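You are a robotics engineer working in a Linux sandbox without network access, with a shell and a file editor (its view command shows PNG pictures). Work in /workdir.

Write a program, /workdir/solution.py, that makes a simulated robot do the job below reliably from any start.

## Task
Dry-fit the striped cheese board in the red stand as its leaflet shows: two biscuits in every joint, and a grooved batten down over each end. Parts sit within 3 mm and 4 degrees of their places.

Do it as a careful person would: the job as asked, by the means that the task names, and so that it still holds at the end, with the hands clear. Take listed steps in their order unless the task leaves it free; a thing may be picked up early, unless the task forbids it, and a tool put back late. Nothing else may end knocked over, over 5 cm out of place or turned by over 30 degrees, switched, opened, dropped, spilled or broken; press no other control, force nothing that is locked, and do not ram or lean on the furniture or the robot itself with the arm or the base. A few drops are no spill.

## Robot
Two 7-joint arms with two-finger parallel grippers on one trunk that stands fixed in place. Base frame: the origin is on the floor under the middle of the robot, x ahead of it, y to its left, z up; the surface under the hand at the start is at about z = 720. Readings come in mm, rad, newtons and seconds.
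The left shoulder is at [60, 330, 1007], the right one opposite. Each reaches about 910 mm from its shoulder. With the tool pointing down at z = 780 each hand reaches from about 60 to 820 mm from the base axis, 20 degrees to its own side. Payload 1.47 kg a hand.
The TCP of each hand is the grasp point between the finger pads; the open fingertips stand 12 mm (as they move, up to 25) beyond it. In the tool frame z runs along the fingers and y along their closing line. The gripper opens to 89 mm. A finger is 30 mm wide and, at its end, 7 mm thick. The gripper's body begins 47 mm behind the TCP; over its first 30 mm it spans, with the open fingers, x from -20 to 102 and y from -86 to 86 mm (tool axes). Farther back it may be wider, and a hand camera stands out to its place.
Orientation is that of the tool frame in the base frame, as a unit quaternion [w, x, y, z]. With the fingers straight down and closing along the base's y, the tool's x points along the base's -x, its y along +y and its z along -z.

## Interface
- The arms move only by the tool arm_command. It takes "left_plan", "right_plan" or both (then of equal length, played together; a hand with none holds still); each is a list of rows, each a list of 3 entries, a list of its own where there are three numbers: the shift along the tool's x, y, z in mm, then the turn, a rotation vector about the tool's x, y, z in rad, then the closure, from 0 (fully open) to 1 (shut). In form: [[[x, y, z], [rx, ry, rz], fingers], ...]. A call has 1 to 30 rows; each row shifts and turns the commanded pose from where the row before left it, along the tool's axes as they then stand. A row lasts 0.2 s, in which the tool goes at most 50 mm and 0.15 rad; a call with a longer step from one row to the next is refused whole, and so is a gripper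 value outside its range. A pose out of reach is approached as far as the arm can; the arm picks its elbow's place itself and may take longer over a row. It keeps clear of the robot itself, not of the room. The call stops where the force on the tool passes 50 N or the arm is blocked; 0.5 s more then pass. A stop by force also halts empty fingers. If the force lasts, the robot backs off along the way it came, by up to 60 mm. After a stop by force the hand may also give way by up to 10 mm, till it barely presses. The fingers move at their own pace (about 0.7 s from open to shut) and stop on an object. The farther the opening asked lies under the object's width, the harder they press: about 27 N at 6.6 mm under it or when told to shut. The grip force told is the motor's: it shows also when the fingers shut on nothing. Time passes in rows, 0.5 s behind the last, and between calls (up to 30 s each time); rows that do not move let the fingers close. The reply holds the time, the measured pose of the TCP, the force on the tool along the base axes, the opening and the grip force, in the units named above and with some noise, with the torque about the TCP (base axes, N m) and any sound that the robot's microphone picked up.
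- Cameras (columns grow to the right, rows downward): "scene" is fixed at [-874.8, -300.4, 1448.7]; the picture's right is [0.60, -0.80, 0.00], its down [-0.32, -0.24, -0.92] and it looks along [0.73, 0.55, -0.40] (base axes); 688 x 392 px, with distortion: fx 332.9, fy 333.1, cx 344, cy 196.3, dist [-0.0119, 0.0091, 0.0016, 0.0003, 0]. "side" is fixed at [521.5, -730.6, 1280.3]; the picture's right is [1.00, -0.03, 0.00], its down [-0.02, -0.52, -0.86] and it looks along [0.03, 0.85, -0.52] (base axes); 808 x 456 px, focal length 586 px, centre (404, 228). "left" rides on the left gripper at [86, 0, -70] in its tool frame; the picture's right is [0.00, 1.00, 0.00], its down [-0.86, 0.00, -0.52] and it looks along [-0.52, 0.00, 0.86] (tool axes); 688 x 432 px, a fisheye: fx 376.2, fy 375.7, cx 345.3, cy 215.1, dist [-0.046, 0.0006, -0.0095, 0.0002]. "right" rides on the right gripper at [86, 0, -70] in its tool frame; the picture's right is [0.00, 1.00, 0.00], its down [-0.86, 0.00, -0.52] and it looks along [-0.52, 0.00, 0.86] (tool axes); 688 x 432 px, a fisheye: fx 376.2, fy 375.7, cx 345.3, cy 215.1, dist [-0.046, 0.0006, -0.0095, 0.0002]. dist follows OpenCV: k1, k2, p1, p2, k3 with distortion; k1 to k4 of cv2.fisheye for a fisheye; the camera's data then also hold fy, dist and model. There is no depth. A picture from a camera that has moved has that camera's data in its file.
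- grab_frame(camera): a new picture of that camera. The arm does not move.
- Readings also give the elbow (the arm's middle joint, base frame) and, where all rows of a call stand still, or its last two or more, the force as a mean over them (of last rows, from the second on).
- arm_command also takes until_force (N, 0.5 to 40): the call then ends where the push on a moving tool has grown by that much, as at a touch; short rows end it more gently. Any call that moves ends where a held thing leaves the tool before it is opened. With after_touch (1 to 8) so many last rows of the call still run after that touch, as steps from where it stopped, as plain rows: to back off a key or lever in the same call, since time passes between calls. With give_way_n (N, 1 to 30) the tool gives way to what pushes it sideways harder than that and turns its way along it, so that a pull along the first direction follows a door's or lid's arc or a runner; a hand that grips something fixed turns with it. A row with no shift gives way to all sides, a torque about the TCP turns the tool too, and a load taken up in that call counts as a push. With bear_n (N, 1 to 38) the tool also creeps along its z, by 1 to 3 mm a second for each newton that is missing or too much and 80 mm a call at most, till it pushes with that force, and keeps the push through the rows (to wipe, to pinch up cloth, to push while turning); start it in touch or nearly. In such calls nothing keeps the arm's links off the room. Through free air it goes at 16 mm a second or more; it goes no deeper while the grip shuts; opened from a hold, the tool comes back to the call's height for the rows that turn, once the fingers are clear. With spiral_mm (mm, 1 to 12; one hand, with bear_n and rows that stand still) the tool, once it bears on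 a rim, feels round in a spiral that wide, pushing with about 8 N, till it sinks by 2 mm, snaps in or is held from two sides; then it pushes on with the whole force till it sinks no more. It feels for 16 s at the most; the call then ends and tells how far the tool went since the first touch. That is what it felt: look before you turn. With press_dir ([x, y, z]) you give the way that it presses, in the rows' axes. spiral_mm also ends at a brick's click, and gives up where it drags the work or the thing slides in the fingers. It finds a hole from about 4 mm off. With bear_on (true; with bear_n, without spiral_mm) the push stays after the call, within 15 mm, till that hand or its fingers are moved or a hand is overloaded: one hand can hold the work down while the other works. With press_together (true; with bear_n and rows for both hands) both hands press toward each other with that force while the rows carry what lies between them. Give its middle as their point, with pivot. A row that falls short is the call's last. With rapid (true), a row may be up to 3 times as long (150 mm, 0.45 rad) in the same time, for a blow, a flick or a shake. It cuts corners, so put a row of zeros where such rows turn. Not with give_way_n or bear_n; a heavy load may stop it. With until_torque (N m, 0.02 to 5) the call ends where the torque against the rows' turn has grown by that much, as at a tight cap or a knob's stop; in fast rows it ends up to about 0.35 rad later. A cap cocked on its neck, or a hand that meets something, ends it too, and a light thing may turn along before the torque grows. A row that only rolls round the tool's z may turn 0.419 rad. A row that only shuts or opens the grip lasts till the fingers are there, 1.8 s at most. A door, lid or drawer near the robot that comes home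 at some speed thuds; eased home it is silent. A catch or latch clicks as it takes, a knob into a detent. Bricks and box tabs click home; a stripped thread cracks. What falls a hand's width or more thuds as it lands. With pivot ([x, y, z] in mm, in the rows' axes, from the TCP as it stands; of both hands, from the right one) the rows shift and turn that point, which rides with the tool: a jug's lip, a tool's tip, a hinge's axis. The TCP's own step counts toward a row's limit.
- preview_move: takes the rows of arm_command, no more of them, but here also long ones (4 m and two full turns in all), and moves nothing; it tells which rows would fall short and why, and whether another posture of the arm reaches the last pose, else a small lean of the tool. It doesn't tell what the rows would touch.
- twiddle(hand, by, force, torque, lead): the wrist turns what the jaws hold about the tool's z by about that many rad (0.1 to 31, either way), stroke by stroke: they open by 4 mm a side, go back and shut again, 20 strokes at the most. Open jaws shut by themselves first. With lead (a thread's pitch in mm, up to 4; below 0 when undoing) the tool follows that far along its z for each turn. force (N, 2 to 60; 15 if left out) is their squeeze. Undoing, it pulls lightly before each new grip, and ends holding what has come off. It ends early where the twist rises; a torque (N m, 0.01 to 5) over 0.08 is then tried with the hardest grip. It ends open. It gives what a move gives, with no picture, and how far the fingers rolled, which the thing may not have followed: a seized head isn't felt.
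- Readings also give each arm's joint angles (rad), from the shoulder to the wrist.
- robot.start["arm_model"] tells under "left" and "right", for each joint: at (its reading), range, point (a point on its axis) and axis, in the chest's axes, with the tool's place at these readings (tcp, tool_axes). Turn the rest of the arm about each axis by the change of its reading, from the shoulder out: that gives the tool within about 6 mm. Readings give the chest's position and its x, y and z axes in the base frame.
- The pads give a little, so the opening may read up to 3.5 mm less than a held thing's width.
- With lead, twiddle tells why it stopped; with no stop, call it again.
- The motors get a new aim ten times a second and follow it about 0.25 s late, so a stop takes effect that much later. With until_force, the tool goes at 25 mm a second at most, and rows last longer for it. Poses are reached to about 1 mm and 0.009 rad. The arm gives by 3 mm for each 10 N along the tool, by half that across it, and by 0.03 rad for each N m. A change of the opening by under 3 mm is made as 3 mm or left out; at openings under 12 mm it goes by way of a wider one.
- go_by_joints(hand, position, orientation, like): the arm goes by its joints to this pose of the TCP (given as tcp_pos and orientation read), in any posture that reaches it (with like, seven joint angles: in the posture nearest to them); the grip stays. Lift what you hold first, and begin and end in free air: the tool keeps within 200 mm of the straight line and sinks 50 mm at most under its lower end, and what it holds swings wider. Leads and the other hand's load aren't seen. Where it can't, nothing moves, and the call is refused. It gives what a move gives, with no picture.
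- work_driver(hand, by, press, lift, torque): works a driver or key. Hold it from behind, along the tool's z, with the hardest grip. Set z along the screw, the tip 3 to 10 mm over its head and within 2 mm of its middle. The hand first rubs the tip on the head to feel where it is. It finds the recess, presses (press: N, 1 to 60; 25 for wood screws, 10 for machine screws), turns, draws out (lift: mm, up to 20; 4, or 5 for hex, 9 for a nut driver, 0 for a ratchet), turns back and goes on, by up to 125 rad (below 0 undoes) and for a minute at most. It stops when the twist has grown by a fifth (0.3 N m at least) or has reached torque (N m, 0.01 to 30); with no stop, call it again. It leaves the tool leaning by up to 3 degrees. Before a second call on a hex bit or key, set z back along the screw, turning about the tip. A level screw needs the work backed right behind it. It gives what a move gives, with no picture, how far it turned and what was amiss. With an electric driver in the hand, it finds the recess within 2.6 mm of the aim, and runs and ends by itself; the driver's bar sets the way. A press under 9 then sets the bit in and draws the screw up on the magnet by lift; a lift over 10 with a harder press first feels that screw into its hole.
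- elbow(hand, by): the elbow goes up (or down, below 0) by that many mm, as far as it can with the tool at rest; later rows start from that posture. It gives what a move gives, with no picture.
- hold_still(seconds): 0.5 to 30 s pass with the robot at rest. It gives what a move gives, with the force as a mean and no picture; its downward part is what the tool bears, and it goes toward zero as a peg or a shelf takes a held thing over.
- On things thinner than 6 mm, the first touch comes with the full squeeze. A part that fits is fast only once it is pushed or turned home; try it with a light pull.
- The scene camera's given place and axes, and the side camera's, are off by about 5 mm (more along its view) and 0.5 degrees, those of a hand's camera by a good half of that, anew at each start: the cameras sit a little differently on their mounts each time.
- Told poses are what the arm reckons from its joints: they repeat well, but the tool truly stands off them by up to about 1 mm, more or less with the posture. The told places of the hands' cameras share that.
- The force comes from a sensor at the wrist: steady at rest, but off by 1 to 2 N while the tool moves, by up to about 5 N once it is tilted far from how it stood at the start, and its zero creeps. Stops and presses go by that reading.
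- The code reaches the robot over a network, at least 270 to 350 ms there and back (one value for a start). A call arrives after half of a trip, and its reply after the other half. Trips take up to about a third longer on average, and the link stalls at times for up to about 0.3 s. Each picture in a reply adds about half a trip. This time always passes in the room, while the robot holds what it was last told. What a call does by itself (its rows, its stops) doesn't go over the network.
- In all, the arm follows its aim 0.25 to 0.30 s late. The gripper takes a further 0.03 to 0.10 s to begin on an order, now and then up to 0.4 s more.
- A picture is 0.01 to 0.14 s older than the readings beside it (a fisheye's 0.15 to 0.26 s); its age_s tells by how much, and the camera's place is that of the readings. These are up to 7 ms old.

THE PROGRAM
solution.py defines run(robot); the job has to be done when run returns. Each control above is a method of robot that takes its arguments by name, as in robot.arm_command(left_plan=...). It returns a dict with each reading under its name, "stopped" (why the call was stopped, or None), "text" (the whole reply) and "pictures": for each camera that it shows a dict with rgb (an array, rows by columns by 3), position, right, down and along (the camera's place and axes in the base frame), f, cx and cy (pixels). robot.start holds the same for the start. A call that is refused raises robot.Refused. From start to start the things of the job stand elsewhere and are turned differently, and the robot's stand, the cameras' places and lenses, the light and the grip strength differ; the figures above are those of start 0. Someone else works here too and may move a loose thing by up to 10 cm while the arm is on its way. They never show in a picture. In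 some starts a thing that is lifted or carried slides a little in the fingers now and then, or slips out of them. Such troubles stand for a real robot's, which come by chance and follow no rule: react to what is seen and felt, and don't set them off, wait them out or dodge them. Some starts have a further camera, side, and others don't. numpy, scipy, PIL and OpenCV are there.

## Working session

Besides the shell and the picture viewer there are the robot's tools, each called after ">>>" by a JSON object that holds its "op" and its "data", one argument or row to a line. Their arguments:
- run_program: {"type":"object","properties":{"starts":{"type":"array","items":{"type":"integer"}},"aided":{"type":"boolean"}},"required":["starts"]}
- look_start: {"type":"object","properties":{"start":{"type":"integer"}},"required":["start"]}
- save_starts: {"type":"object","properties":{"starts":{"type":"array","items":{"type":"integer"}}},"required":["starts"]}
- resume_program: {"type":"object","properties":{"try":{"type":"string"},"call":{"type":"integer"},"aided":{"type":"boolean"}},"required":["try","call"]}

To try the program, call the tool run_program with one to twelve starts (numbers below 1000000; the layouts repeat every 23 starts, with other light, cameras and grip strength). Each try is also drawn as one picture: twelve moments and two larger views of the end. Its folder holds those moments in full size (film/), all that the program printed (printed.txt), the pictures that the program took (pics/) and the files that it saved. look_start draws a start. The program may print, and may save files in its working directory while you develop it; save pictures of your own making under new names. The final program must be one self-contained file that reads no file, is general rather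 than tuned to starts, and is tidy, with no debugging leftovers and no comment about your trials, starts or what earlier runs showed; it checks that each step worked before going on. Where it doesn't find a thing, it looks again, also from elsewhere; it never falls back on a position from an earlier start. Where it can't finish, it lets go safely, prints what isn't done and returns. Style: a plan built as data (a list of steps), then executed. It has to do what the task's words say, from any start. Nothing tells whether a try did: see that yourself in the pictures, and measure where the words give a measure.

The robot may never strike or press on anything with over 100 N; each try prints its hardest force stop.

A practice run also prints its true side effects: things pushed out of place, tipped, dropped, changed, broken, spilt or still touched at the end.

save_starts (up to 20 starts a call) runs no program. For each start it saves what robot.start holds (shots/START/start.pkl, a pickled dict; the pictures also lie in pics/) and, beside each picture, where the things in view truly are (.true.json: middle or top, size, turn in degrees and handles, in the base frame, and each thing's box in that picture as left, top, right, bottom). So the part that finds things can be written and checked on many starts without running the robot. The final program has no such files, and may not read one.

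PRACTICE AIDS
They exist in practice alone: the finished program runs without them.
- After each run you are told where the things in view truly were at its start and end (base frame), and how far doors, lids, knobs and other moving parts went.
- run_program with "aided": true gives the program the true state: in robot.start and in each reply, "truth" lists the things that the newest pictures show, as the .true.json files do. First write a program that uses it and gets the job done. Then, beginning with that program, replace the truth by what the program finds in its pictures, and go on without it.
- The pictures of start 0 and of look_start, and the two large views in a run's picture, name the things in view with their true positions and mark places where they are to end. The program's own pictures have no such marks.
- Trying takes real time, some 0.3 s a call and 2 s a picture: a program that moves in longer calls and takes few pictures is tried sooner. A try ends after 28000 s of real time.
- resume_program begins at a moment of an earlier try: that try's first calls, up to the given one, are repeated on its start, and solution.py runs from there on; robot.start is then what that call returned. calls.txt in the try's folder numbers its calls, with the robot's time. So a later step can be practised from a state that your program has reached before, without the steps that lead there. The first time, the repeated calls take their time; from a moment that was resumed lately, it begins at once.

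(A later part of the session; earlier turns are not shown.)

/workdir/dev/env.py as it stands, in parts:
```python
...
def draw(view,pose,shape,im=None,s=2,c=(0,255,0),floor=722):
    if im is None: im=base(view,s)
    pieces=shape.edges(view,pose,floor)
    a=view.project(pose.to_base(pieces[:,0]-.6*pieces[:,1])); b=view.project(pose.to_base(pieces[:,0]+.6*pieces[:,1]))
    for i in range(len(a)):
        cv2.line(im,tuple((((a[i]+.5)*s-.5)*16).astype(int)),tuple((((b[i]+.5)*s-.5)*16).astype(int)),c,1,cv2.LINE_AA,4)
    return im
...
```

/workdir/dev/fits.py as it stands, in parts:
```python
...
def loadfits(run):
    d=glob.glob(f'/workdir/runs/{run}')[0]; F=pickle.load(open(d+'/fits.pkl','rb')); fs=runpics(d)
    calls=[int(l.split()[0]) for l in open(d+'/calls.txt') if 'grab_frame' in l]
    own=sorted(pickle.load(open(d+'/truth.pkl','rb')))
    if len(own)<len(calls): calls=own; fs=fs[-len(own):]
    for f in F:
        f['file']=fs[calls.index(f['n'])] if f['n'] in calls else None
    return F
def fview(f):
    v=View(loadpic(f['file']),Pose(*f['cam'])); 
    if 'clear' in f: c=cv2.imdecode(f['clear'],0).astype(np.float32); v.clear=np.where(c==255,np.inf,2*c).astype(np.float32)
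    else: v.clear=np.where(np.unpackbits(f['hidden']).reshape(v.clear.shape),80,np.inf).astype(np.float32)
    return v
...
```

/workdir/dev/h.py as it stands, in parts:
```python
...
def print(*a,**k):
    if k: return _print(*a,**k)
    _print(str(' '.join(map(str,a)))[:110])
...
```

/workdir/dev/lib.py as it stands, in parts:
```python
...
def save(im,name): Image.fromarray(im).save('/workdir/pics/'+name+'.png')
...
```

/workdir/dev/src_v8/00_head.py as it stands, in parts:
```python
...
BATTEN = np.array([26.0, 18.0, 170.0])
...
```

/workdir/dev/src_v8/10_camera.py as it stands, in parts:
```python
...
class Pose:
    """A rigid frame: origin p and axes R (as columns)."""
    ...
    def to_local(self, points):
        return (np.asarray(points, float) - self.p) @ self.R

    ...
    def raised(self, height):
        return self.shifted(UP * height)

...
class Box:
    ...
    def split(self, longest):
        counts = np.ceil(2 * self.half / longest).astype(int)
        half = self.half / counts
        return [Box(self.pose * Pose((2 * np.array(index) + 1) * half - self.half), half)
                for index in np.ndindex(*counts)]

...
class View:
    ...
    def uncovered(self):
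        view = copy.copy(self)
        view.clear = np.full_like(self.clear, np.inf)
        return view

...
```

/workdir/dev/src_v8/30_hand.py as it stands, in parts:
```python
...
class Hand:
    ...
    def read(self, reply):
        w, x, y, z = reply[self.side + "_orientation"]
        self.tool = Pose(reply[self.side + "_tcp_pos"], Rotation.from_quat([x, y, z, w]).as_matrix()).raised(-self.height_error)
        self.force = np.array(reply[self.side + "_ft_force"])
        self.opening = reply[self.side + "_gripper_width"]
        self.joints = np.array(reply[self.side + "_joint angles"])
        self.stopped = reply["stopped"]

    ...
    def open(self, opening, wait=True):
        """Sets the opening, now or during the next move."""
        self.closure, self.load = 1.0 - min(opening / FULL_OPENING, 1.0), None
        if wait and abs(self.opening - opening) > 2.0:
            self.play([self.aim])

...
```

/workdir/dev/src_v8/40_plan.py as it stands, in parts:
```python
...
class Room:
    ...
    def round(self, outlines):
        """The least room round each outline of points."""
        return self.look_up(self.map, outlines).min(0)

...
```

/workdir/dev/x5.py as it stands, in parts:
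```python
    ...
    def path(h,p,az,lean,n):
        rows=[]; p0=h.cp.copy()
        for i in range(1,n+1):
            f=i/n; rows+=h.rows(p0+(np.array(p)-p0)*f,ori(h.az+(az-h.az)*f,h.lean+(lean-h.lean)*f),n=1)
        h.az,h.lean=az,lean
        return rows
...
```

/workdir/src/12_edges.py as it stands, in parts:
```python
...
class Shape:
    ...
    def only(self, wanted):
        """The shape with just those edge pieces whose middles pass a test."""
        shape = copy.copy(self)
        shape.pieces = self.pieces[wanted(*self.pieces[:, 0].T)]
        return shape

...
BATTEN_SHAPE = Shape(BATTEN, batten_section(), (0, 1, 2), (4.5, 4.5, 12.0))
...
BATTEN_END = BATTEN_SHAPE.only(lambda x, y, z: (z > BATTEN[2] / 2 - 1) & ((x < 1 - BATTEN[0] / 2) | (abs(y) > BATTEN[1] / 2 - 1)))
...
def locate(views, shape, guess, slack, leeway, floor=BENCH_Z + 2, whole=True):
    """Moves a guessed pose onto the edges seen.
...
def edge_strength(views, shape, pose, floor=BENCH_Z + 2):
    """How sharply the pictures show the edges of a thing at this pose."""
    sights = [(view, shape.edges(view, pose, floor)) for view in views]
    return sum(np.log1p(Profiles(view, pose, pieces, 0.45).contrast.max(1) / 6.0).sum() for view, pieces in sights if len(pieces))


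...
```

```bash
cd /workdir; cat dev/env.py; cat src/10_camera.py | sed -n 60,144p; python3 - <<'E'
exec(open('/workdir/dev/fits.py').read().split("if __name__")[0])
F=loadfits('032_start65')
ims=[]
for n in (281,326,773):
    f=[f for f in F if f['n']==n][0]
    v=fview(f); im=draw(v,Pose(*f['guess']),BATTEN_END,None,s=1,floor=0) if False else None
    im=cv2.imread(f['file'] if f['file'].endswith('png') else f['file']+'.png')
    ims.append(im)
cv2.imwrite('/workdir/pics/a.png',np.vstack([np.hstack(ims[:2]),np.hstack([ims[2],ims[2]*0])]))
E
```

```text
import sys,glob,pickle,json,os,time; sys.path.insert(0,'/workdir/dev')
from lib import *
np.set_printoptions(precision=2,suppress=True,linewidth=170)
exec(compile(''.join(open(f).read() for f in sorted(glob.glob('/workdir/src/*.py'))),'sol','exec'))
def q2R(q): return Rotation.from_quat([q[1],q[2],q[3],q[0]]).as_matrix()
def runpics(d): return [f for f in sorted(glob.glob(d+'/pics/*.png'),key=lambda f:int(os.path.basename(f).split('_')[0])) if not os.path.basename(f).startswith('000')]
def base(view,s=2):
    im=view.rgb.copy(); im[...,2]+=40*np.isfinite(view.clear)
    return cv2.resize(np.clip(im,0,255).astype(np.uint8),None,fx=s,fy=s,interpolation=cv2.INTER_CUBIC)
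def draw(view,pose,shape,im=None,s=2,c=(0,255,0),floor=722):
    if im is None: im=base(view,s)
    pieces=shape.edges(view,pose,floor)
    a=view.project(pose.to_base(pieces[:,0]-.6*pieces[:,1])); b=view.project(pose.to_base(pieces[:,0]+.6*pieces[:,1]))
    for i in range(len(a)):
        cv2.line(im,tuple((((a[i]+.5)*s-.5)*16).astype(int)),tuple((((b[i]+.5)*s-.5)*16).astype(int)),c,1,cv2.LINE_AA,4)
    return im
def truth(s):
    seen={}
    for f in glob.glob(f'/workdir/shots/{s}/pics/*.true.json'):
        for t in json.load(open(f))['things']: seen[(t['name'],tuple(t['centre']))]=t
    return list(seen.values())
def told(p): return Pose(p['position'],Rotation.from_matrix(np.array([p['right'],p['down'],p['along']]).T).as_matrix())
def mkview(pic,tool,mount,w):
    v=View(pic,tool*mount); v.tool=tool
    return v.behind([b.grown(0.7).carried(tool) for b in finger_boxes(w)])
def logviews(d,n=None):
    y0,log,tr=pickle.load(open('/workdir/runs/'+d+'/log.pkl','rb')); fs=runpics('/workdir/runs/'+d)
    R=[(s,loadpic(f),Pose(rd[s+'_tcp_pos'],q2R(rd[s+'_orientation']))) for f,(s,rd,_) in list(zip(fs,log))[:n]]
    M={h:calibrate_mount([p for s,p,_ in R if s==h][:2])[0] for h in('left','right')}
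    return [mkview(p,t,M[s],88.8) for s,p,t in R]
def show(tag,pose,ref,q):
    d=ref.inverse()*pose; print(tag,'d',d.p,'mrad',(1000*Rotation.from_matrix(d.R).as_rotvec()).round(0),'q %.2f'%q)
    return Pose([*pose.p[:2], z], turn(np.cross(axis * np.sign(axis[2]), UP)) @ pose.R)


@dataclass
class Box:
    pose: Pose
    half: np.ndarray

    @staticmethod
    def between(low, high):
        return Box(Pose(np.add(low, high) / 2), np.abs(np.subtract(high, low)) / 2)

    def carried(self, frame):
        return Box(frame * self.pose, self.half)

    def grown(self, by):
        return Box(self.pose, self.half + by)

    def distance(self, points):
        """Distance of points from the surface, below zero inside."""
        beyond = np.abs(self.pose.to_local(points)) - self.half
        return np.linalg.norm(np.maximum(beyond, 0), axis=-1) + np.minimum(beyond.max(-1), 0)

    def points(self, spacing):
        """Points over the surface."""
        axes = [np.linspace(-h, h, int(2 * h / spacing) + 2) for h in self.half]
        grid = np.stack(np.meshgrid(*axes), -1).reshape(-1, 3)
        return self.pose.to_base(grid[np.any(np.abs(grid) > self.half - 1e-6, axis=1)])

    def corners(self):
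        return self.points(np.inf)

    def split(self, longest):
        counts = np.ceil(2 * self.half / longest).astype(int)
        half = self.half / counts
        return [Box(self.pose * Pose((2 * np.array(index) + 1) * half - self.half), half)
                for index in np.ndindex(*counts)]

    def gap(self, other):
        return min(a.distance([*b.points(6.0), b.pose.p]).min() for a, b in ((self, other), (other, self)))


class View:
    """One picture of a hand's fisheye camera and the place it was taken from."""

    def __init__(self, picture, camera, bench=None):
        self.rgb = np.asarray(picture["rgb"], np.float32)
        self.focal = np.array([picture["f"], picture["fy"]])
        self.centre = np.array([picture["cx"], picture["cy"]])
        self.dist = picture["dist"]
        self.camera = camera
        self.bench = bench  # the bench's colour in this camera
        self.clear = np.full(self.rgb.shape[:2], np.inf, np.float32)  # how far each line of sight is free

    def project(self, points, camera=None):
        local = (camera or self.camera).to_local(points)
        radius = np.hypot(local[..., 0], local[..., 1]) + 1e-9
        angle = np.minimum(np.arctan2(radius, local[..., 2]), 1.4)
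        scale = angle * np.polyval([*self.dist[::-1], 1.0], angle * angle) / radius
        return self.centre + self.focal * local[..., :2] * scale[..., None]

    def sample(self, points):
        """Colours at base-frame points, and whether each is in the picture and not covered."""
        pixels = self.project(points).astype(np.float32)
        flat = pixels.reshape(-1, pixels.shape[-2], 2)
        colours = cv2.remap(self.rgb, flat, None, cv2.INTER_LINEAR, borderMode=cv2.BORDER_REPLICATE)
        clear = cv2.remap(self.clear, flat, None, cv2.INTER_NEAREST, borderValue=0.0).reshape(pixels.shape[:-1])
        inside = np.linalg.norm(pixels - self.centre, axis=-1) < 0.95 * self.focal[0]
        return colours.reshape(*clear.shape, 3), inside & (np.linalg.norm(points - self.camera.p, axis=-1) < clear)

    def uncovered(self):
        view = copy.copy(self)
        view.clear = np.full_like(self.clear, np.inf)
        return view

    def behind(self, boxes):
        """The same picture without what these boxes cover."""
        view = copy.copy(self)
        for piece in itertools.chain(*[box.split(30.0) for box in boxes]):
            outline = cv2.convexHull(np.round(self.project(piece.corners())).astype(np.int32))
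            cover = cv2.fillConvexPoly(np.full_like(self.clear, np.inf), outline, float(piece.distance(self.camera.p)))
            view.clear = np.minimum(view.clear, cover)
        return view
```

View /workdir/pics/a.png

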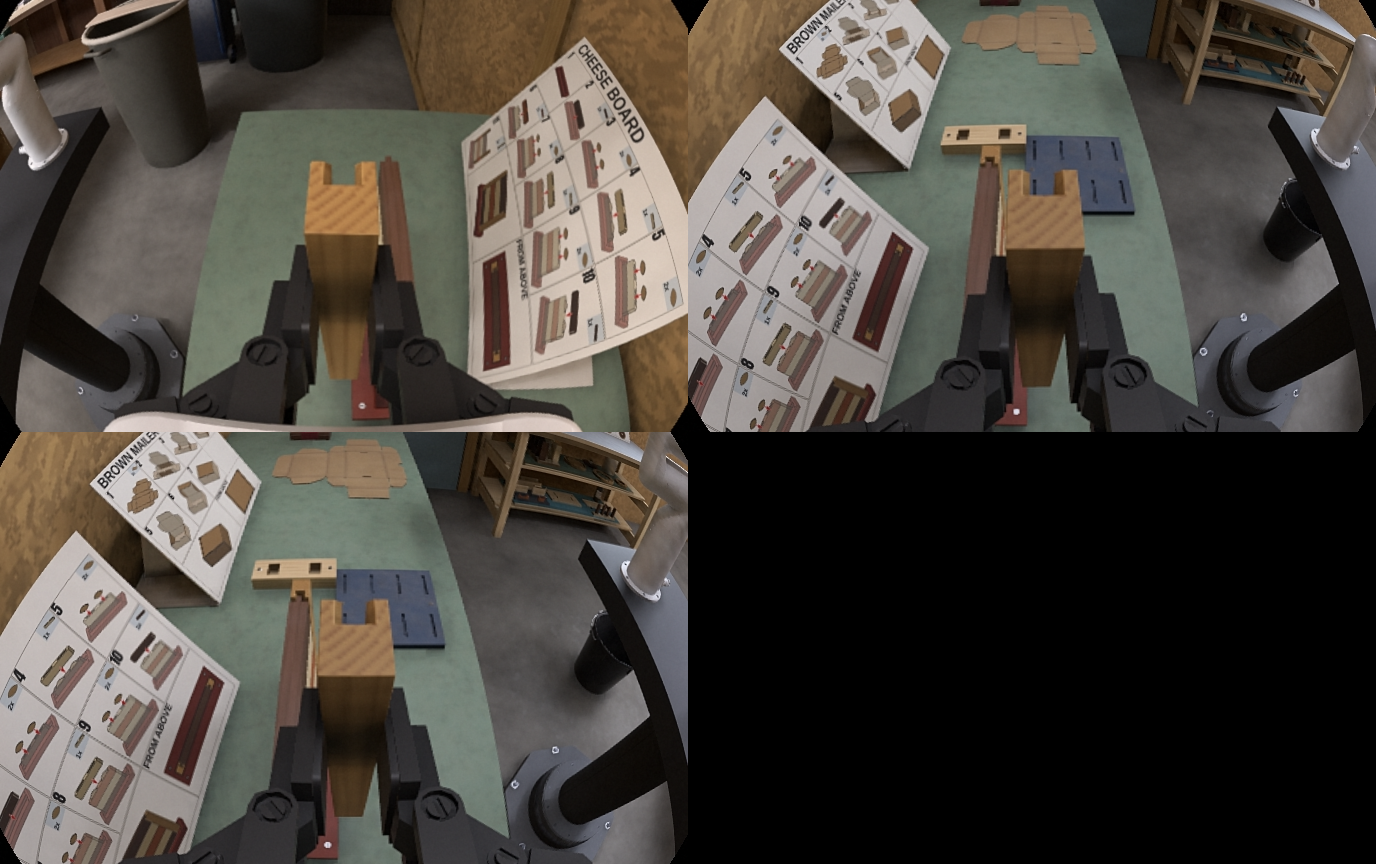

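```bash
cd /workdir; python3 - <<'E'
exec(open('/workdir/dev/fits.py').read().split("if __name__")[0])
F=loadfits('032_start65')
ims=[]
for n in (281,326,640,773):
    fs=[f for f in F if f['n']==n and f['shape']=='batten']
    v=fview(fs[0]).uncovered(); exp=Pose(*fs[0]['guess'])
    im=draw(v,exp,BATTEN_SHAPE,None,s=4,floor=0)
    best=max(fs,key=lambda f:edge_strength([v],BATTEN_END,Pose(*f['pose'])))
    im=draw(v,Pose(*best['pose']),BATTEN_END,im,s=4,c=(255,0,0),floor=0)
    print(n,[(exp.to_local(f['pose'][0]).round(1).tolist(),round(edge_strength([v],BATTEN_END,Pose(*f['pose'])),1),round(f['q'],2)) for f in fs], round(edge_strength([v],BATTEN_END,exp),1))
    ims.append(im[560:1640,1150:1630])
save(hst(ims),'a')
E
```

```text
281 [([-2.7, -0.1, 2.7], np.float32(43.8), np.float64(0.92)), ([-2.7, -0.1, 2.7], np.float32(43.8), np.float64(0.92)), ([0.7, -0.6, -2.4], np.float32(37.7), np.float64(0.58)), ([-3.7, 0.2, -17.6], np.float32(16.8), np.float64(0.5)), ([3.9, -0.3, -32.4], np.float32(12.8), np.float64(0.5)), ([-10.1, -0.6, -35.5], np.float32(16.7), np.float64(0.5)), ([-4.3, 0.3, -51.2], np.float32(11.4), np.float64(0.25))] 42.8
326 [([-4.6, 0.8, 5.4], np.float32(43.7), np.float64(0.92)), ([-2.4, 0.3, 1.9], np.float32(40.4), np.float64(0.83)), ([6.2, 0.2, -12.1], np.float32(25.6), np.float64(0.5)), ([-4.1, 0.8, -19.4], np.float32(17.7), np.float64(0.5)), ([-3.8, 0.8, -20.0], np.float32(17.9), np.float64(0.5)), ([-8.4, 0.4, -37.4], np.float32(15.1), np.float64(0.5)), ([-8.4, 0.4, -37.4], np.float32(15.1), np.float64(0.5))] 36.2
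640 [([-5.1, 0.9, 6.6], np.float32(44.3), np.float64(0.92)), ([-0.1, -0.2, -1.7], np.float32(39.0), np.float64(0.83)), ([3.7, 0.2, -8.1], np.float32(28.1), np.float64(0.42)), ([3.8, 0.7, -19.9], np.float32(19.3), np.float64(0.5)), ([4.9, 0.8, -22.2], np.float32(18.7), np.float64(0.5)), ([-8.5, 0.7, -41.0], np.float32(19.1), np.float64(0.58)), ([-5.6, -0.2, -50.3], np.float32(11.3), np.float64(0.58))] 36.0
773 [([1.6, -0.3, -2.4], np.float32(38.6), np.float64(0.83)), ([1.6, -0.3, -2.5], np.float32(38.6), np.float64(0.83)), ([5.2, 0.3, -8.2], np.float32(27.6), np.float64(0.42)), ([-4.6, -0.1, -14.9], np.float32(19.6), np.float64(0.75)), ([-0.7, 0.6, -23.3], np.float32(17.9), np.float64(0.5)), ([-8.2, 0.6, -38.3], np.float32(17.7), np.float64(0.58)), ([-5.7, 0.8, -46.1], np.float32(16.1), np.float64(0.42))] 38.8
```

View /workdir/pics/a.png

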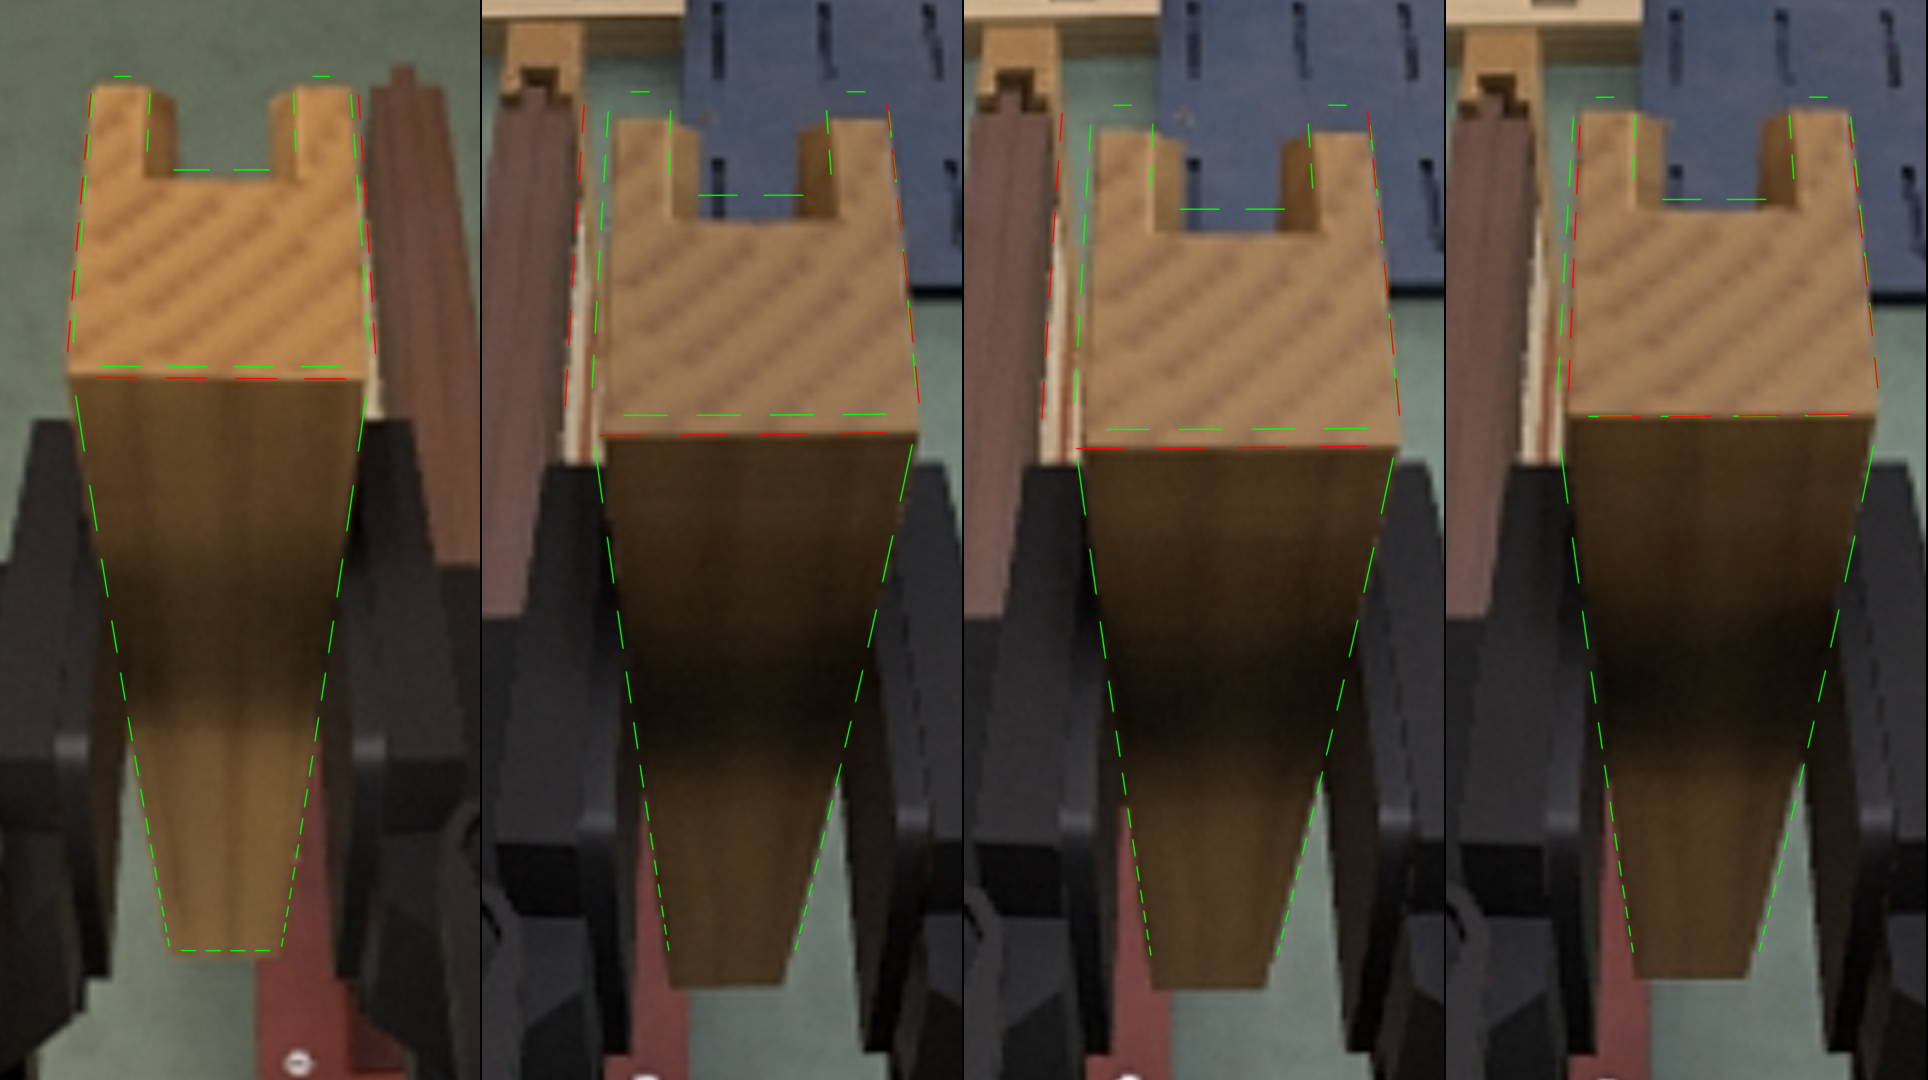

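```bash
cd /workdir; cat > dev/t63.py <<'E'
# held batten fits, variants
exec(open('/workdir/dev/fits.py').read().split("if __name__")[0])
TOP=BATTEN_SHAPE.only(lambda x,y,z: z>BATTEN[2]/2-1)
def old(v,e):
    fits=[locate([v],BATTEN_END,e.raised(-d),[8,0,4,0,0,0],[4,.5,4,.002,.002,.01]) for d in range(0,50,8)]
    return max(fits,key=lambda f:edge_strength([v],BATTEN_END,f[0]))
def top(v,e):
    fits=[locate([v],TOP,e.raised(-d),[8,0,4,0,0,0],[4,.5,4,.002,.002,.01]) for d in range(0,50,8)]
    return max(fits,key=lambda f:edge_strength([v],TOP,f[0]))
def narrow(v,e): return locate([v],TOP,e,[3,0.6,0,0,0,0],[2,.5,1,.002,.002,.01])
for d in sys.argv[1:]:
  for run in sorted(glob.glob('/workdir/runs/'+d)):
    run=os.path.basename(run)
    try: F=loadfits(run)
    except Exception as ex: continue
    seen=set()
    for f in F:
        if f['shape']=='batten' and list(f['slack'])==[8,0,4,0,0,0] and f['n'] not in seen and f['file']:
            seen.add(f['n']); v=fview(f).uncovered(); e=Pose(*f['guess'])
            lean=np.degrees(np.arccos(-v.camera.R[2,2]))
            out='%s %4d cam%3d'%(run,f['n'],lean)
            for g in (old,top,narrow):
                p,q=g(v,e); out+=' | %5.1f %4.1f %5.1f q%.2f'%(*e.to_local(p.p),q)
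            print(out,flush=True)
E
(python3 dev/t63.py '030_*' '031_*' > /tmp/a.txt & python3 dev/t63.py '032_*' '029_*' '028_*' > /tmp/b.txt; wait); cat /tmp/a.txt /tmp/b.txt | sed 's/_start/_/'
```

```text
030_25  271 cam 22 |   0.3  0.0  -1.4 q1.00 |  -0.0  0.0  -0.7 q0.88 |  -0.0  0.1  -0.7 q0.88
030_25  309 cam 10 |   0.3 -0.2   0.1 q1.00 |   0.4 -0.1   1.3 q0.62 |   0.4 -0.1   1.2 q0.62
030_27  247 cam 22 |  -0.1  0.1  -0.2 q1.00 |  -0.4  0.1   0.5 q1.00 |  -0.4  0.1   0.4 q1.00
030_27  324 cam 10 |  -0.5  0.3   0.7 q0.92 |  -0.4  0.2   1.7 q0.50 |  -0.4  0.3   1.6 q0.50
030_29  275 cam 10 |  -3.3 -0.0 -39.7 q0.50 |   2.0  0.0 -39.4 q0.88 |   1.5  0.3  -0.5 q0.50
030_29  342 cam 10 |   0.2 -0.1   1.7 q1.00 |   0.1 -0.1   1.9 q0.88 |   0.0 -0.1   1.8 q1.00
030_29  378 cam 10 |  -0.2  0.1  -4.1 q0.92 |  -0.3  0.1  -3.3 q0.50 |  -0.2  0.1  -3.1 q0.50
030_29  410 cam 10 |  -0.5  0.1  -1.4 q1.00 |  -0.4  0.1  -0.6 q0.50 |  -0.4  0.1  -0.6 q0.50
030_35  259 cam 10 |  -0.4 -0.0   0.5 q0.92 |  -0.5 -0.0   1.2 q0.50 |  -0.5 -0.0   1.1 q0.62
030_35  295 cam 10 |   1.1 -0.3  -1.2 q1.00 |   1.2 -0.3  -0.1 q0.50 |   1.2 -0.3  -0.1 q0.50
030_39  263 cam 22 |  -0.6 -0.0  -0.9 q0.92 |  -0.8 -0.1  -0.6 q0.94 |  -0.8 -0.1  -0.6 q0.94
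030_39  314 cam 11 |   0.1  0.1  -0.7 q1.00 |   0.2  0.1   0.3 q0.50 |   0.2  0.1   0.3 q0.50
030_44  264 cam 10 |   0.2  0.2  -0.0 q0.92 |   0.2  0.2   1.3 q0.50 |   0.2  0.2   1.2 q0.50
030_44  298 cam 10 |   0.2  0.2  -1.3 q1.00 |   0.1  0.2  -0.7 q0.62 |   0.1  0.2  -0.7 q0.62
030_45  262 cam 11 |  -0.2  0.2   0.0 q1.00 |  -0.3  0.2   0.7 q0.62 |  -0.3  0.2   0.7 q0.62
030_45  373 cam 10 |   0.4  0.0  -0.6 q1.00 |   0.5  0.0   0.4 q0.50 |   0.5  0.0   0.4 q0.50
030_47  272 cam 10 |  -0.3  0.4   0.7 q0.92 |  -0.7  0.4   1.2 q0.50 |  -0.4  0.4   1.1 q0.50
030_47  309 cam 10 |   0.3 -0.1  -0.1 q1.00 |   0.3 -0.1   0.6 q0.50 |   0.3 -0.1   0.6 q0.50
030_48  255 cam 22 |  -0.0  0.0   0.5 q1.00 |  -0.3  0.0   1.0 q0.75 |  -0.3  0.0   0.9 q0.75
030_48  293 cam 11 |  -0.1  0.3  -0.8 q0.92 |  -0.1  0.3   0.1 q0.62 |  -0.1  0.3   0.1 q0.62
030_50  249 cam 22 |  -0.4  0.4  -0.9 q0.92 |  -0.6  0.4  -0.6 q0.94 |  -0.6  0.4  -0.6 q0.94
030_50  292 cam 11 |   0.3 -0.2  -0.9 q1.00 |   0.3 -0.2  -0.1 q0.50 |   0.3 -0.2  -0.1 q0.50
031_51  260 cam 10 |  -0.1  0.3  -0.8 q1.00 |  -0.2  0.3  -0.2 q0.75 |  -0.1  0.3  -0.2 q0.75
031_51  297 cam 11 |  -0.2 -0.0   0.2 q1.00 |  -0.2 -0.0   1.3 q0.50 |  -0.2 -0.0   1.2 q0.50
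031_52  293 cam 10 |   0.3 -0.0  -0.0 q1.00 |  -0.0 -0.0   0.6 q0.50 |  -0.0 -0.0   0.6 q0.50
031_52  327 cam 10 |  -0.1  0.2  -0.7 q0.92 |  -0.1  0.2   0.5 q0.75 |  -0.1  0.2   0.5 q0.75
031_53  309 cam 22 |  -0.7  0.1  -0.6 q1.00 |  -1.0  0.1   0.2 q1.00 |  -1.0  0.1   0.2 q1.00
031_53  384 cam 10 |  -0.2  0.1  -2.4 q0.92 |  -0.2  0.1  -1.2 q0.50 |  -0.2  0.1  -1.1 q0.50
031_54  381 cam 11 |   0.1  0.2   0.1 q0.92 |   0.1  0.2   0.8 q0.62 |   0.0  0.2   0.7 q0.75
031_54  457 cam 10 |  -0.8  0.1   0.8 q1.00 |  -0.9  0.1   1.0 q0.88 |  -0.9  0.1   0.9 q0.88
031_55  252 cam 10 |   0.1  0.2  -0.5 q1.00 |   0.0  0.2  -0.1 q1.00 |   0.0  0.2  -0.1 q1.00
031_55  294 cam 10 |   0.5 -0.1  -1.5 q1.00 |   0.5 -0.1  -0.2 q0.62 |   0.5 -0.2  -0.2 q0.62
031_56  274 cam 10 |  -0.1  0.0  -0.2 q1.00 |  -0.4  0.0   0.3 q0.50 |  -0.4  0.0   0.3 q0.50
031_56  308 cam 10 |   0.0  0.2  -1.2 q1.00 |   0.1  0.1  -0.3 q0.50 |   0.1  0.1  -0.3 q0.50
031_57  270 cam  1 |   0.6 -0.2  -2.1 q1.00 |   0.6 -0.3  -1.6 q0.88 |   0.7 -0.3  -1.6 q0.88
031_57  350 cam 10 |   2.4  0.0 -29.2 q0.75 |   1.8  0.0 -27.9 q0.75 |  -2.8  0.9  -0.0 q0.25
031_57  386 cam 10 |  -0.0  0.1  -0.9 q0.92 |  -0.5  0.1  -0.3 q0.50 |  -0.5  0.1  -0.3 q0.50
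031_57  453 cam 10 |   0.2  0.2  -1.3 q1.00 |   0.1  0.2  -1.2 q0.62 |   0.1  0.2  -1.1 q0.62
031_57  499 cam 22 |   0.2  0.2  -0.4 q1.00 |  -0.1  0.2   0.3 q1.00 |  -0.1  0.2   0.3 q1.00
031_57  606 cam 22 |  -0.2  0.1  -0.0 q0.75 |  -0.6  0.0   0.3 q0.81 |  -0.6  0.0   0.3 q0.81
031_58  276 cam 10 |  -0.6  0.2  -0.5 q0.92 |  -0.6  0.3  -0.0 q0.62 |  -0.6  0.3  -0.0 q0.62
031_58  310 cam 11 |   0.4 -0.5   0.1 q1.00 |   0.4 -0.5   0.9 q0.75 |   0.4 -0.5   0.8 q0.75
031_59  441 cam 10 |  -0.5  0.1  -2.3 q0.92 |  -0.6  0.1  -1.7 q0.88 |  -0.6  0.1  -1.5 q0.88
031_59  473 cam 10 |   0.9  0.1  -0.1 q0.92 |   0.9  0.1   0.7 q0.50 |   0.9  0.1   0.7 q0.50
031_60  257 cam 10 |  -0.3  0.2  -1.0 q0.92 |  -0.4  0.2  -0.9 q0.88 |  -0.4  0.3  -0.8 q0.75
031_60  293 cam 10 |  -0.4 -0.2  -0.1 q1.00 |  -0.8 -0.3   0.6 q0.75 |  -0.8 -0.3   0.5 q0.75
031_61  260 cam 22 |   0.1  0.4  -1.0 q1.00 |  -0.1  0.4  -0.3 q1.00 |  -0.1  0.4  -0.3 q1.00
031_61  308 cam 10 |   0.1  0.0  -1.9 q0.92 |   0.1  0.0  -0.9 q0.50 |   0.1  0.0  -0.9 q0.50
031_62  322 cam 23 |   0.3 -0.0  -0.6 q0.75 |   0.1  0.0  -0.5 q0.94 |   0.0  0.0  -0.4 q0.81
031_62  355 cam 10 |   0.6 -0.1  -0.0 q1.00 |   0.6 -0.1   1.1 q0.50 |   0.6 -0.1   1.0 q0.50
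032_54  284 cam 10 |   0.3 -0.0  -0.1 q0.92 |  -0.0 -0.0   0.6 q0.62 |  -0.0 -0.0   0.6 q0.62
032_54  318 cam 10 |  -0.2  0.1  -0.7 q1.00 |  -0.2  0.1  -0.0 q0.50 |  -0.2  0.1  -0.0 q0.50
032_63  271 cam 10 |  -0.1  0.2  -0.8 q1.00 |  -0.2  0.2   0.2 q0.88 |  -0.2  0.2   0.2 q0.88
032_63  304 cam 10 |   0.5 -0.3  -0.1 q0.92 |   0.6 -0.3   0.7 q0.50 |   0.6 -0.3   0.6 q0.50
032_64  302 cam 10 |  -0.0  0.3  -0.9 q1.00 |  -0.1  0.3  -0.7 q0.88 |  -0.1  0.3  -0.7 q0.88
032_64  338 cam 11 |   0.2  0.0  -1.3 q1.00 |   0.2  0.0  -0.1 q0.50 |   0.2  0.0  -0.1 q0.50
032_65  281 cam 36 |  -2.7 -0.1   2.7 q0.92 |  -1.6  0.1   0.6 q0.75 |  -1.5  0.2   0.6 q0.75
032_65  326 cam 36 |  -4.6  0.8   5.4 q0.92 |  -0.1 -0.4  -2.3 q0.94 |  -0.2 -0.4  -2.1 q0.94
032_65  456 cam 36 |  -5.0  0.9   5.8 q0.92 |  -0.2 -0.3  -2.2 q0.94 |  -0.3 -0.3  -2.1 q0.94
032_65  504 cam 36 |  -5.0  1.0   6.2 q0.92 |  -0.1 -0.3  -2.5 q0.94 |  -0.2 -0.3  -2.3 q0.94
032_65  535 cam 37 |  -4.0  0.9   5.7 q0.92 |   0.6 -0.3  -1.8 q0.88 |   0.6 -0.3  -1.8 q0.94
032_65  589 cam 36 |  -5.4  0.9   6.4 q0.92 |  -0.4 -0.4  -2.3 q0.88 |  -0.5 -0.4  -2.2 q0.81
032_65  640 cam 36 |  -5.1  0.9   6.6 q0.92 |  -0.2 -0.4  -2.1 q0.81 |  -0.3 -0.4  -2.0 q0.88
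032_65  688 cam 36 |  -4.7  0.8   5.6 q1.00 |  -0.1 -0.4  -2.3 q0.94 |  -0.3 -0.4  -2.2 q0.94
032_65  742 cam 36 |  -5.0  0.9   5.8 q0.92 |  -0.3 -0.3  -2.4 q0.94 |  -0.5 -0.4  -2.3 q0.94
032_65  773 cam 36 |   1.6 -0.3  -2.4 q0.83 |   1.0 -0.3  -2.1 q0.75 |   1.0 -0.3  -2.1 q0.81
032_66  293 cam 10 |  -0.2 -0.2   0.0 q0.92 |  -0.2 -0.2   0.5 q0.75 |  -0.2 -0.2   0.5 q0.75
032_66  325 cam  9 |   0.5  0.1  -0.8 q1.00 |   0.5  0.1   0.3 q0.50 |   0.5  0.1   0.2 q0.50
032_66  399 cam 10 |   0.4  0.4  -1.2 q1.00 |   0.4  0.3   0.0 q0.50 |   0.4  0.4   0.0 q0.50
032_66  465 cam 10 |   0.4  0.6  -1.4 q1.00 |   0.4  0.5  -0.5 q0.50 |   0.4  0.6  -0.5 q0.50
032_66  527 cam 10 |   0.5  0.4  -1.2 q1.00 |   0.6  0.4  -0.1 q0.50 |   0.6  0.4  -0.1 q0.50
032_66  597 cam 10 |   0.9  0.3  -1.4 q1.00 |   0.9  0.3  -0.3 q0.50 |   0.9  0.3  -0.3 q0.50
032_66  663 cam 10 |   0.2  0.5  -1.1 q1.00 |   0.3  0.5  -0.2 q0.50 |   0.3  0.6  -0.2 q0.50
032_66  781 cam 10 |  -0.5 -0.0  -2.8 q1.00 |  -0.8 -0.0  -2.1 q0.88 |  -0.8 -0.0  -1.9 q0.62
032_67  269 cam 10 |  -0.1  0.1   0.2 q1.00 |  -0.2  0.1   0.9 q0.88 |  -0.2  0.1   0.9 q0.88
032_67  303 cam 10 |   0.1 -0.2  -0.7 q1.00 |   0.2 -0.1   0.5 q0.50 |   0.2 -0.1   0.5 q0.50
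032_68  460 cam 10 |  -0.2  0.1   0.0 q1.00 |  -0.3  0.1  -0.0 q0.88 |  -0.3  0.1  -0.0 q0.88
032_68  514 cam 10 |   0.2  0.1  -0.8 q1.00 |   0.2  0.1   0.5 q0.50 |   0.2  0.1   0.5 q0.50
032_69  316 cam 10 |  -0.2  0.2  -1.3 q1.00 |  -0.5  0.2  -0.4 q0.88 |  -0.5  0.3  -0.4 q0.88
032_69  352 cam 11 |  -0.1  0.1  -0.4 q1.00 |  -0.0  0.1   0.5 q0.50 |  -0.5  0.1   0.3 q0.62
032_70  266 cam 10 |  -0.2  0.1  -2.5 q1.00 |  -0.6  0.1  -2.0 q0.50 |  -0.6  0.2  -1.9 q0.50
032_70  300 cam  9 |   0.9 -0.5  -0.3 q1.00 |   1.0 -0.5   0.8 q0.50 |   1.0 -0.6   0.8 q0.50
032_71  250 cam 22 |   0.5  0.2  -1.1 q1.00 |   0.3  0.1  -1.0 q1.00 |   0.2  0.2  -0.8 q1.00
032_71  284 cam 10 |   0.2  0.0  -0.8 q1.00 |   0.2 -0.0   0.3 q0.50 |   0.2 -0.0   0.3 q0.50
029_35   35 cam 11 |   0.0  0.1   0.1 q1.00 |   0.0  0.1   1.4 q0.50 |   0.0  0.1   1.3 q0.50
029_35   86 cam 10 |  -0.1 -0.3  -0.4 q1.00 |  -0.6 -0.3   0.3 q0.62 |  -0.1 -0.3   0.5 q0.50
028_35   35 cam 11 |  -0.2  0.0  -0.1 q0.92 |  -0.2  0.0   1.2 q0.75 |  -0.2  0.0   1.1 q0.75
```

```bash
cd /workdir; grep -n "BATTEN_END" src/*.py; python3 - <<'E'
s=open('/workdir/dev/t63.py').read()
s=s.replace("def narrow(v,e): return locate([v],TOP,e,[3,0.6,0,0,0,0],[2,.5,1,.002,.002,.01])","def narrow(v,e): return locate([v],BATTEN_END,top(v,e)[0],[0]*6,[1,.5,1,.002,.002,.01])").replace("for g in (old,top,narrow)","for g in (narrow,)")
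open('/workdir/dev/t63.py','w').write(s)
E
(python3 dev/t63.py '030_*' '031_*' > /tmp/a.txt & python3 dev/t63.py '032_*' '029_*' '028_*' > /tmp/b.txt; wait); cat /tmp/a.txt /tmp/b.txt | sed 's/_start/_/; s/cam//' | paste - - - ; sed -n 150,246p src/20_find.py
```

```text
src/12_edges.py:89:BATTEN_END = BATTEN_SHAPE.only(lambda x, y, z: (z > BATTEN[2] / 2 - 1) & ((x < 1 - BATTEN[0] / 2) | (abs(y) > BATTEN[1] / 2 - 1)))
src/12_edges.py:238:        fits = [locate(views, BATTEN_END, guess, [8, 0, 4, 0, 0, 0], [4, 0.5, 4, 0.002, 0.002, 0.01]) for guess in guesses]
src/12_edges.py:239:        return max(fits, key=lambda fit: edge_strength(views, BATTEN_END, fit[0]))
030_25  271  22 |   0.2  0.0  -1.2 q1.00	030_25  309  10 |   0.3 -0.1   0.3 q1.00	030_27  247  22 |  -0.2  0.1  -0.0 q1.00
030_27  324  10 |  -0.5  0.3   0.9 q0.92	030_29  275  10 |   2.1  0.1 -39.7 q0.83	030_29  342  10 |   0.2 -0.1   1.7 q1.00
030_29  378  10 |  -0.2  0.1  -3.9 q0.92	030_29  410  10 |  -0.4  0.1  -1.2 q1.00	030_35  259  10 |  -0.4 -0.0   0.7 q0.92
030_35  295  10 |   1.1 -0.3  -1.0 q1.00	030_39  263  22 |  -0.7 -0.0  -0.9 q0.92	030_39  314  11 |   0.2  0.1  -0.4 q1.00
030_44  264  10 |   0.2  0.2   0.4 q0.92	030_44  298  10 |   0.2  0.2  -1.2 q1.00	030_45  262  11 |  -0.2  0.2   0.1 q1.00
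030_45  373  10 |   0.4  0.0  -0.4 q1.00	030_47  272  10 |  -0.3  0.4   0.8 q0.92	030_47  309  10 |   0.3 -0.1   0.1 q1.00
030_48  255  22 |  -0.1  0.0   0.6 q1.00	030_48  293  11 |  -0.0  0.3  -0.7 q0.92	030_50  249  22 |  -0.5  0.4  -0.8 q0.92
030_50  292  11 |   0.3 -0.2  -0.7 q1.00	031_51  260  10 |  -0.1  0.3  -0.6 q1.00	031_51  297  11 |  -0.2 -0.0   0.5 q1.00
031_52  293  10 |   0.4 -0.0   0.1 q1.00	031_52  327  10 |  -0.1  0.2  -0.4 q0.92	031_53  309  22 |  -0.8  0.1  -0.4 q1.00
031_53  384  10 |  -0.2  0.1  -2.2 q0.92	031_54  381  11 |   0.1  0.2   0.2 q0.92	031_54  457  10 |  -0.8  0.1   0.9 q1.00
031_55  252  10 |   0.1  0.2  -0.4 q1.00	031_55  294  10 |   0.5 -0.1  -1.1 q1.00	031_56  274  10 |  -0.0  0.0   0.0 q0.92
031_56  308  10 |   0.0  0.2  -1.0 q1.00	031_57  270   1 |   0.7 -0.3  -2.0 q1.00	031_57  350  10 |   2.3  0.0 -28.6 q0.75
031_57  386  10 |  -0.0  0.1  -0.7 q0.92	031_57  453  10 |   0.2  0.2  -1.3 q1.00	031_57  499  22 |   0.1  0.2  -0.2 q1.00
031_57  606  22 |  -0.3  0.1   0.0 q0.75	031_58  276  10 |  -0.6  0.2  -0.4 q0.92	031_58  310  11 |   0.4 -0.5   0.3 q1.00
031_59  441  10 |  -0.5  0.1  -2.2 q0.92	031_59  473  10 |   0.9  0.1  -0.0 q0.92	031_60  257  10 |  -0.2  0.2  -0.9 q0.92
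031_60  293  10 |  -0.4 -0.2   0.1 q1.00	031_61  260  22 |   0.1  0.4  -0.8 q1.00	031_61  308  10 |   0.1  0.0  -1.7 q0.92
031_62  322  23 |   0.2 -0.0  -0.5 q0.75	031_62  355  10 |   0.6 -0.1   0.2 q1.00	032_54  284  10 |   0.3 -0.0   0.1 q0.92
032_54  318  10 |  -0.2  0.1  -0.5 q1.00	032_63  271  10 |  -0.1  0.2  -0.5 q1.00	032_63  304  10 |   0.5 -0.3   0.0 q0.92
032_64  302  10 |  -0.0  0.3  -0.9 q1.00	032_64  338  11 |   0.2  0.0  -1.0 q1.00	032_65  281  36 |  -2.4 -0.0   2.1 q0.92
032_65  326  36 |   0.3 -0.4  -2.7 q0.83	032_65  456  36 |   0.1 -0.3  -2.7 q1.00	032_65  504  36 |   0.1 -0.2  -2.5 q0.83
032_65  535  37 |   0.7 -0.2  -1.8 q0.83	032_65  589  36 |  -0.4 -0.2  -2.1 q0.83	032_65  640  36 |  -0.2 -0.2  -1.8 q0.83
032_65  688  36 |   0.1 -0.3  -2.6 q0.83	032_65  742  36 |   0.0 -0.3  -2.8 q0.92	032_65  773  36 |   1.3 -0.2  -2.3 q0.83
032_66  293  10 |  -0.2 -0.2   0.1 q1.00	032_66  325   9 |   0.5  0.1  -0.5 q1.00	032_66  399  10 |   0.4  0.4  -0.9 q1.00
032_66  465  10 |   0.4  0.6  -1.2 q1.00	032_66  527  10 |   0.5  0.4  -1.0 q1.00	032_66  597  10 |   0.9  0.3  -1.2 q1.00
032_66  663  10 |   0.2  0.5  -0.9 q1.00	032_66  781  10 |  -0.5 -0.0  -2.6 q1.00	032_67  269  10 |  -0.1  0.1   0.4 q1.00
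032_67  303  10 |   0.1 -0.1  -0.4 q1.00	032_68  460  10 |  -0.2  0.1   0.0 q1.00	032_68  514  10 |   0.2  0.1  -0.5 q1.00
032_69  316  10 |  -0.2  0.2  -1.1 q1.00	032_69  352  11 |  -0.0  0.1  -0.2 q1.00	032_70  266  10 |  -0.2  0.1  -2.4 q1.00
032_70  300   9 |   0.9 -0.5  -0.1 q1.00	032_71  250  22 |   0.4  0.2  -1.1 q1.00	032_71  284  10 |   0.2 -0.0  -0.5 q1.00
029_35   35  11 |   0.0  0.1   0.4 q1.00	029_35   86  10 |  -0.4 -0.3  -0.3 q1.00	028_35   35  11 |  -0.1  0.0   0.2 q0.92
        """How much bare bench there is between these distances from a box's footprint."""
        distance = box.distance(PlanView.grid(box.pose.p[2]))
        ring = (distance > near) & (distance < far)
        return self.bare[ring].sum() / max(ring.sum(), 1)

    def nearest_views(self, point):
        return sorted(self.views, key=lambda view: np.linalg.norm(view.camera.p - point))[:2]

    def refined(self, shape, guess):
        """A level thing's pose from the picture that shows its top best, and the share of its edges found."""
        pose, share = best_fit(locate_top([view], shape, guess, (22.0, 4.0, 4.0), 0.04) for view in self.nearest_views(guess.p))
        return Pose.level([*pose.p[:2], guess.p[2]], pose.yaw), share

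    def stand(self):
        """The stand's pose, with its x to the robot's left."""
        image = material_map(self.plans, "red", BENCH_Z + STAND[2])
        for _, xy, yaw in find_bars(image, *STAND[:2], 1, ALL_YAWS, least=0.5):
            pose, share = self.refined(STAND_SHAPE, Pose.level([*xy, BENCH_Z + STAND[2] / 2], yaw))
            if share > 0.5:
                return pose
        return None

    def rack(self):
        """The blue biscuit rack, as a box."""
        blue = (material_map(self.plans, "blue", BENCH_Z + RACK[2]) > 0.4).astype(np.uint8)
        blue = cv2.morphologyEx(blue, cv2.MORPH_CLOSE, np.ones((11, 11), np.uint8))
        blue = cv2.morphologyEx(blue, cv2.MORPH_OPEN, np.ones((25, 25), np.uint8))
        contours, _ = cv2.findContours(blue, cv2.RETR_EXTERNAL, cv2.CHAIN_APPROX_SIMPLE)
        contours = [c for c in contours if 0.5 < cv2.contourArea(c) * PlanView.PITCH ** 2 / RACK[:2].prod() < 1.5]
        if not contours:
            return None
        (column, row), _, degrees = cv2.minAreaRect(max(contours, key=cv2.contourArea))
        return Box(Pose.level([*PlanView.place(row, column), BENCH_Z + RACK[2] / 2], -math.radians(degrees)), RACK / 2)

    def staves(self, wanted, taken):
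        """As many of the wanted kinds of stave as stand on edge on the bench, clear of the boxes taken."""
        z, bars, staves = BENCH_Z + STAVE[2], [], []
        standing = column_map(self.plans, "not bench", (BENCH_Z + 2, z - 2))
        for wood in sorted({kind.wood for kind in wanted}):
            image = material_map(self.plans, wood, z) * standing
            bars += [(score, wood, Pose.level([*xy, z - STAVE[2] / 2], yaw))
                     for score, xy, yaw in find_bars(image, STAVE[0] + TONGUE[0], STAVE[1], 5, ALL_YAWS, least=0.4)]
        wanted = list(wanted)
        for _, wood, guess in sorted(bars, key=lambda bar: -bar[0]):
            box, kinds = STAVE_SHAPE.box(guess), [kind for kind in wanted if kind.wood == wood]
            if not kinds or self.bare_share(box, 5, 30) < 0.3 or any(box.gap(other) < -4 for other in taken):
                continue
            pose, share = self.refined(STAVE_SHAPE, guess)
            slots_up = next(recess_contrasts(self.nearest_views(pose.p), pose, SLOT_LINES), 0.0) > 0.2
            kind = min(kinds, key=lambda k: (k is TOP_STAVE) == slots_up)
            upside_down = wood == "walnut" and (kind is TOP_STAVE) == slots_up
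            if share > 0.65:
                staves.append(Part(kind, pose, True, upside_down))
                wanted.remove(kind)
                taken = [*taken, box]
        return staves

    def biscuits(self, rack, slots, count, taken):
        """The biscuits that stand in the rack, and in one of its slots if those are known."""
        grid = PlanView.grid(BISCUIT_RACKED_Z)
        inside = np.all([rack.grown([-3, -3, 9]).distance(grid) < 0, *[box.distance(grid) > 8 for box in taken]], axis=0)
        image = (material_map(self.plans, "beech", BISCUIT_RACKED_Z + 4) * inside).astype(np.float32)
        yaws = rack.pose.yaw + np.array([0.0, math.pi / 2])
        biscuits = [Part(OVAL_BISCUIT, Pose.level([*xy, BISCUIT_RACKED_Z], yaw))
                    for _, xy, yaw in find_bars(image, BISCUIT[0] - 4, BISCUIT[1] + 1, count + 2, yaws, least=0.25)]
        return [biscuit for biscuit in biscuits
                if not slots or any(slot.distance(biscuit.box.corners()).max() < 5.0 for slot in slots)][:count]

    def battens(self, count, holder, taken):
        """The battens that stand in their holder or on the bench."""
        image = column_map(self.plans, "oak", np.linspace(HOLDER_Z + 20, BENCH_Z + BATTEN[2] - 3, 5))
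        battens = []
        for _, xy, _ in find_bars(image, *BATTEN[:2], 8, ALL_YAWS[::5], least=0.5):
            free = holder is not None and holder.distance([*xy, holder.pose.p[2]]) > 0
            guess = Part(GROOVED_BATTEN, Pose([*xy, BENCH_Z + BATTEN[2] / 2 if free else BATTEN_RACKED_Z]))
            apart = all(box.distance(guess.pose.p) > 20 for box in taken)
            if len(battens) < count and apart and self.bare_share(guess.box, 30, 70) > 0.3:
                pose, share = locate_standing_batten(self.nearest_views(guess.pose.p), guess.pose.p, 3.0)
                if share > (0.45 if free else 0.3):
                    battens.append(Part(GROOVED_BATTEN, Pose.level(guess.pose.p, pose.yaw), free))
        return battens

    def parts(self, wanted, rack, slots, holder, taken):
        """As many of the wanted parts as are to be seen."""
        return (self.staves([kind for kind in wanted if kind.shape is STAVE_SHAPE], taken)
                + self.biscuits(rack, slots, wanted.count(OVAL_BISCUIT), taken)
                + self.battens(wanted.count(GROOVED_BATTEN), holder, taken))


def holder_of(battens):
    """The block in which two battens stand."""
    if len(battens) < 2:
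        return None
    a, b = (batten.pose.p[:2] for batten in battens)
    return Box(Pose.level([*(a + b) / 2, HOLDER_Z - HOLDER[2] / 2], math.atan2(*(b - a)[::-1])), HOLDER / 2)
```

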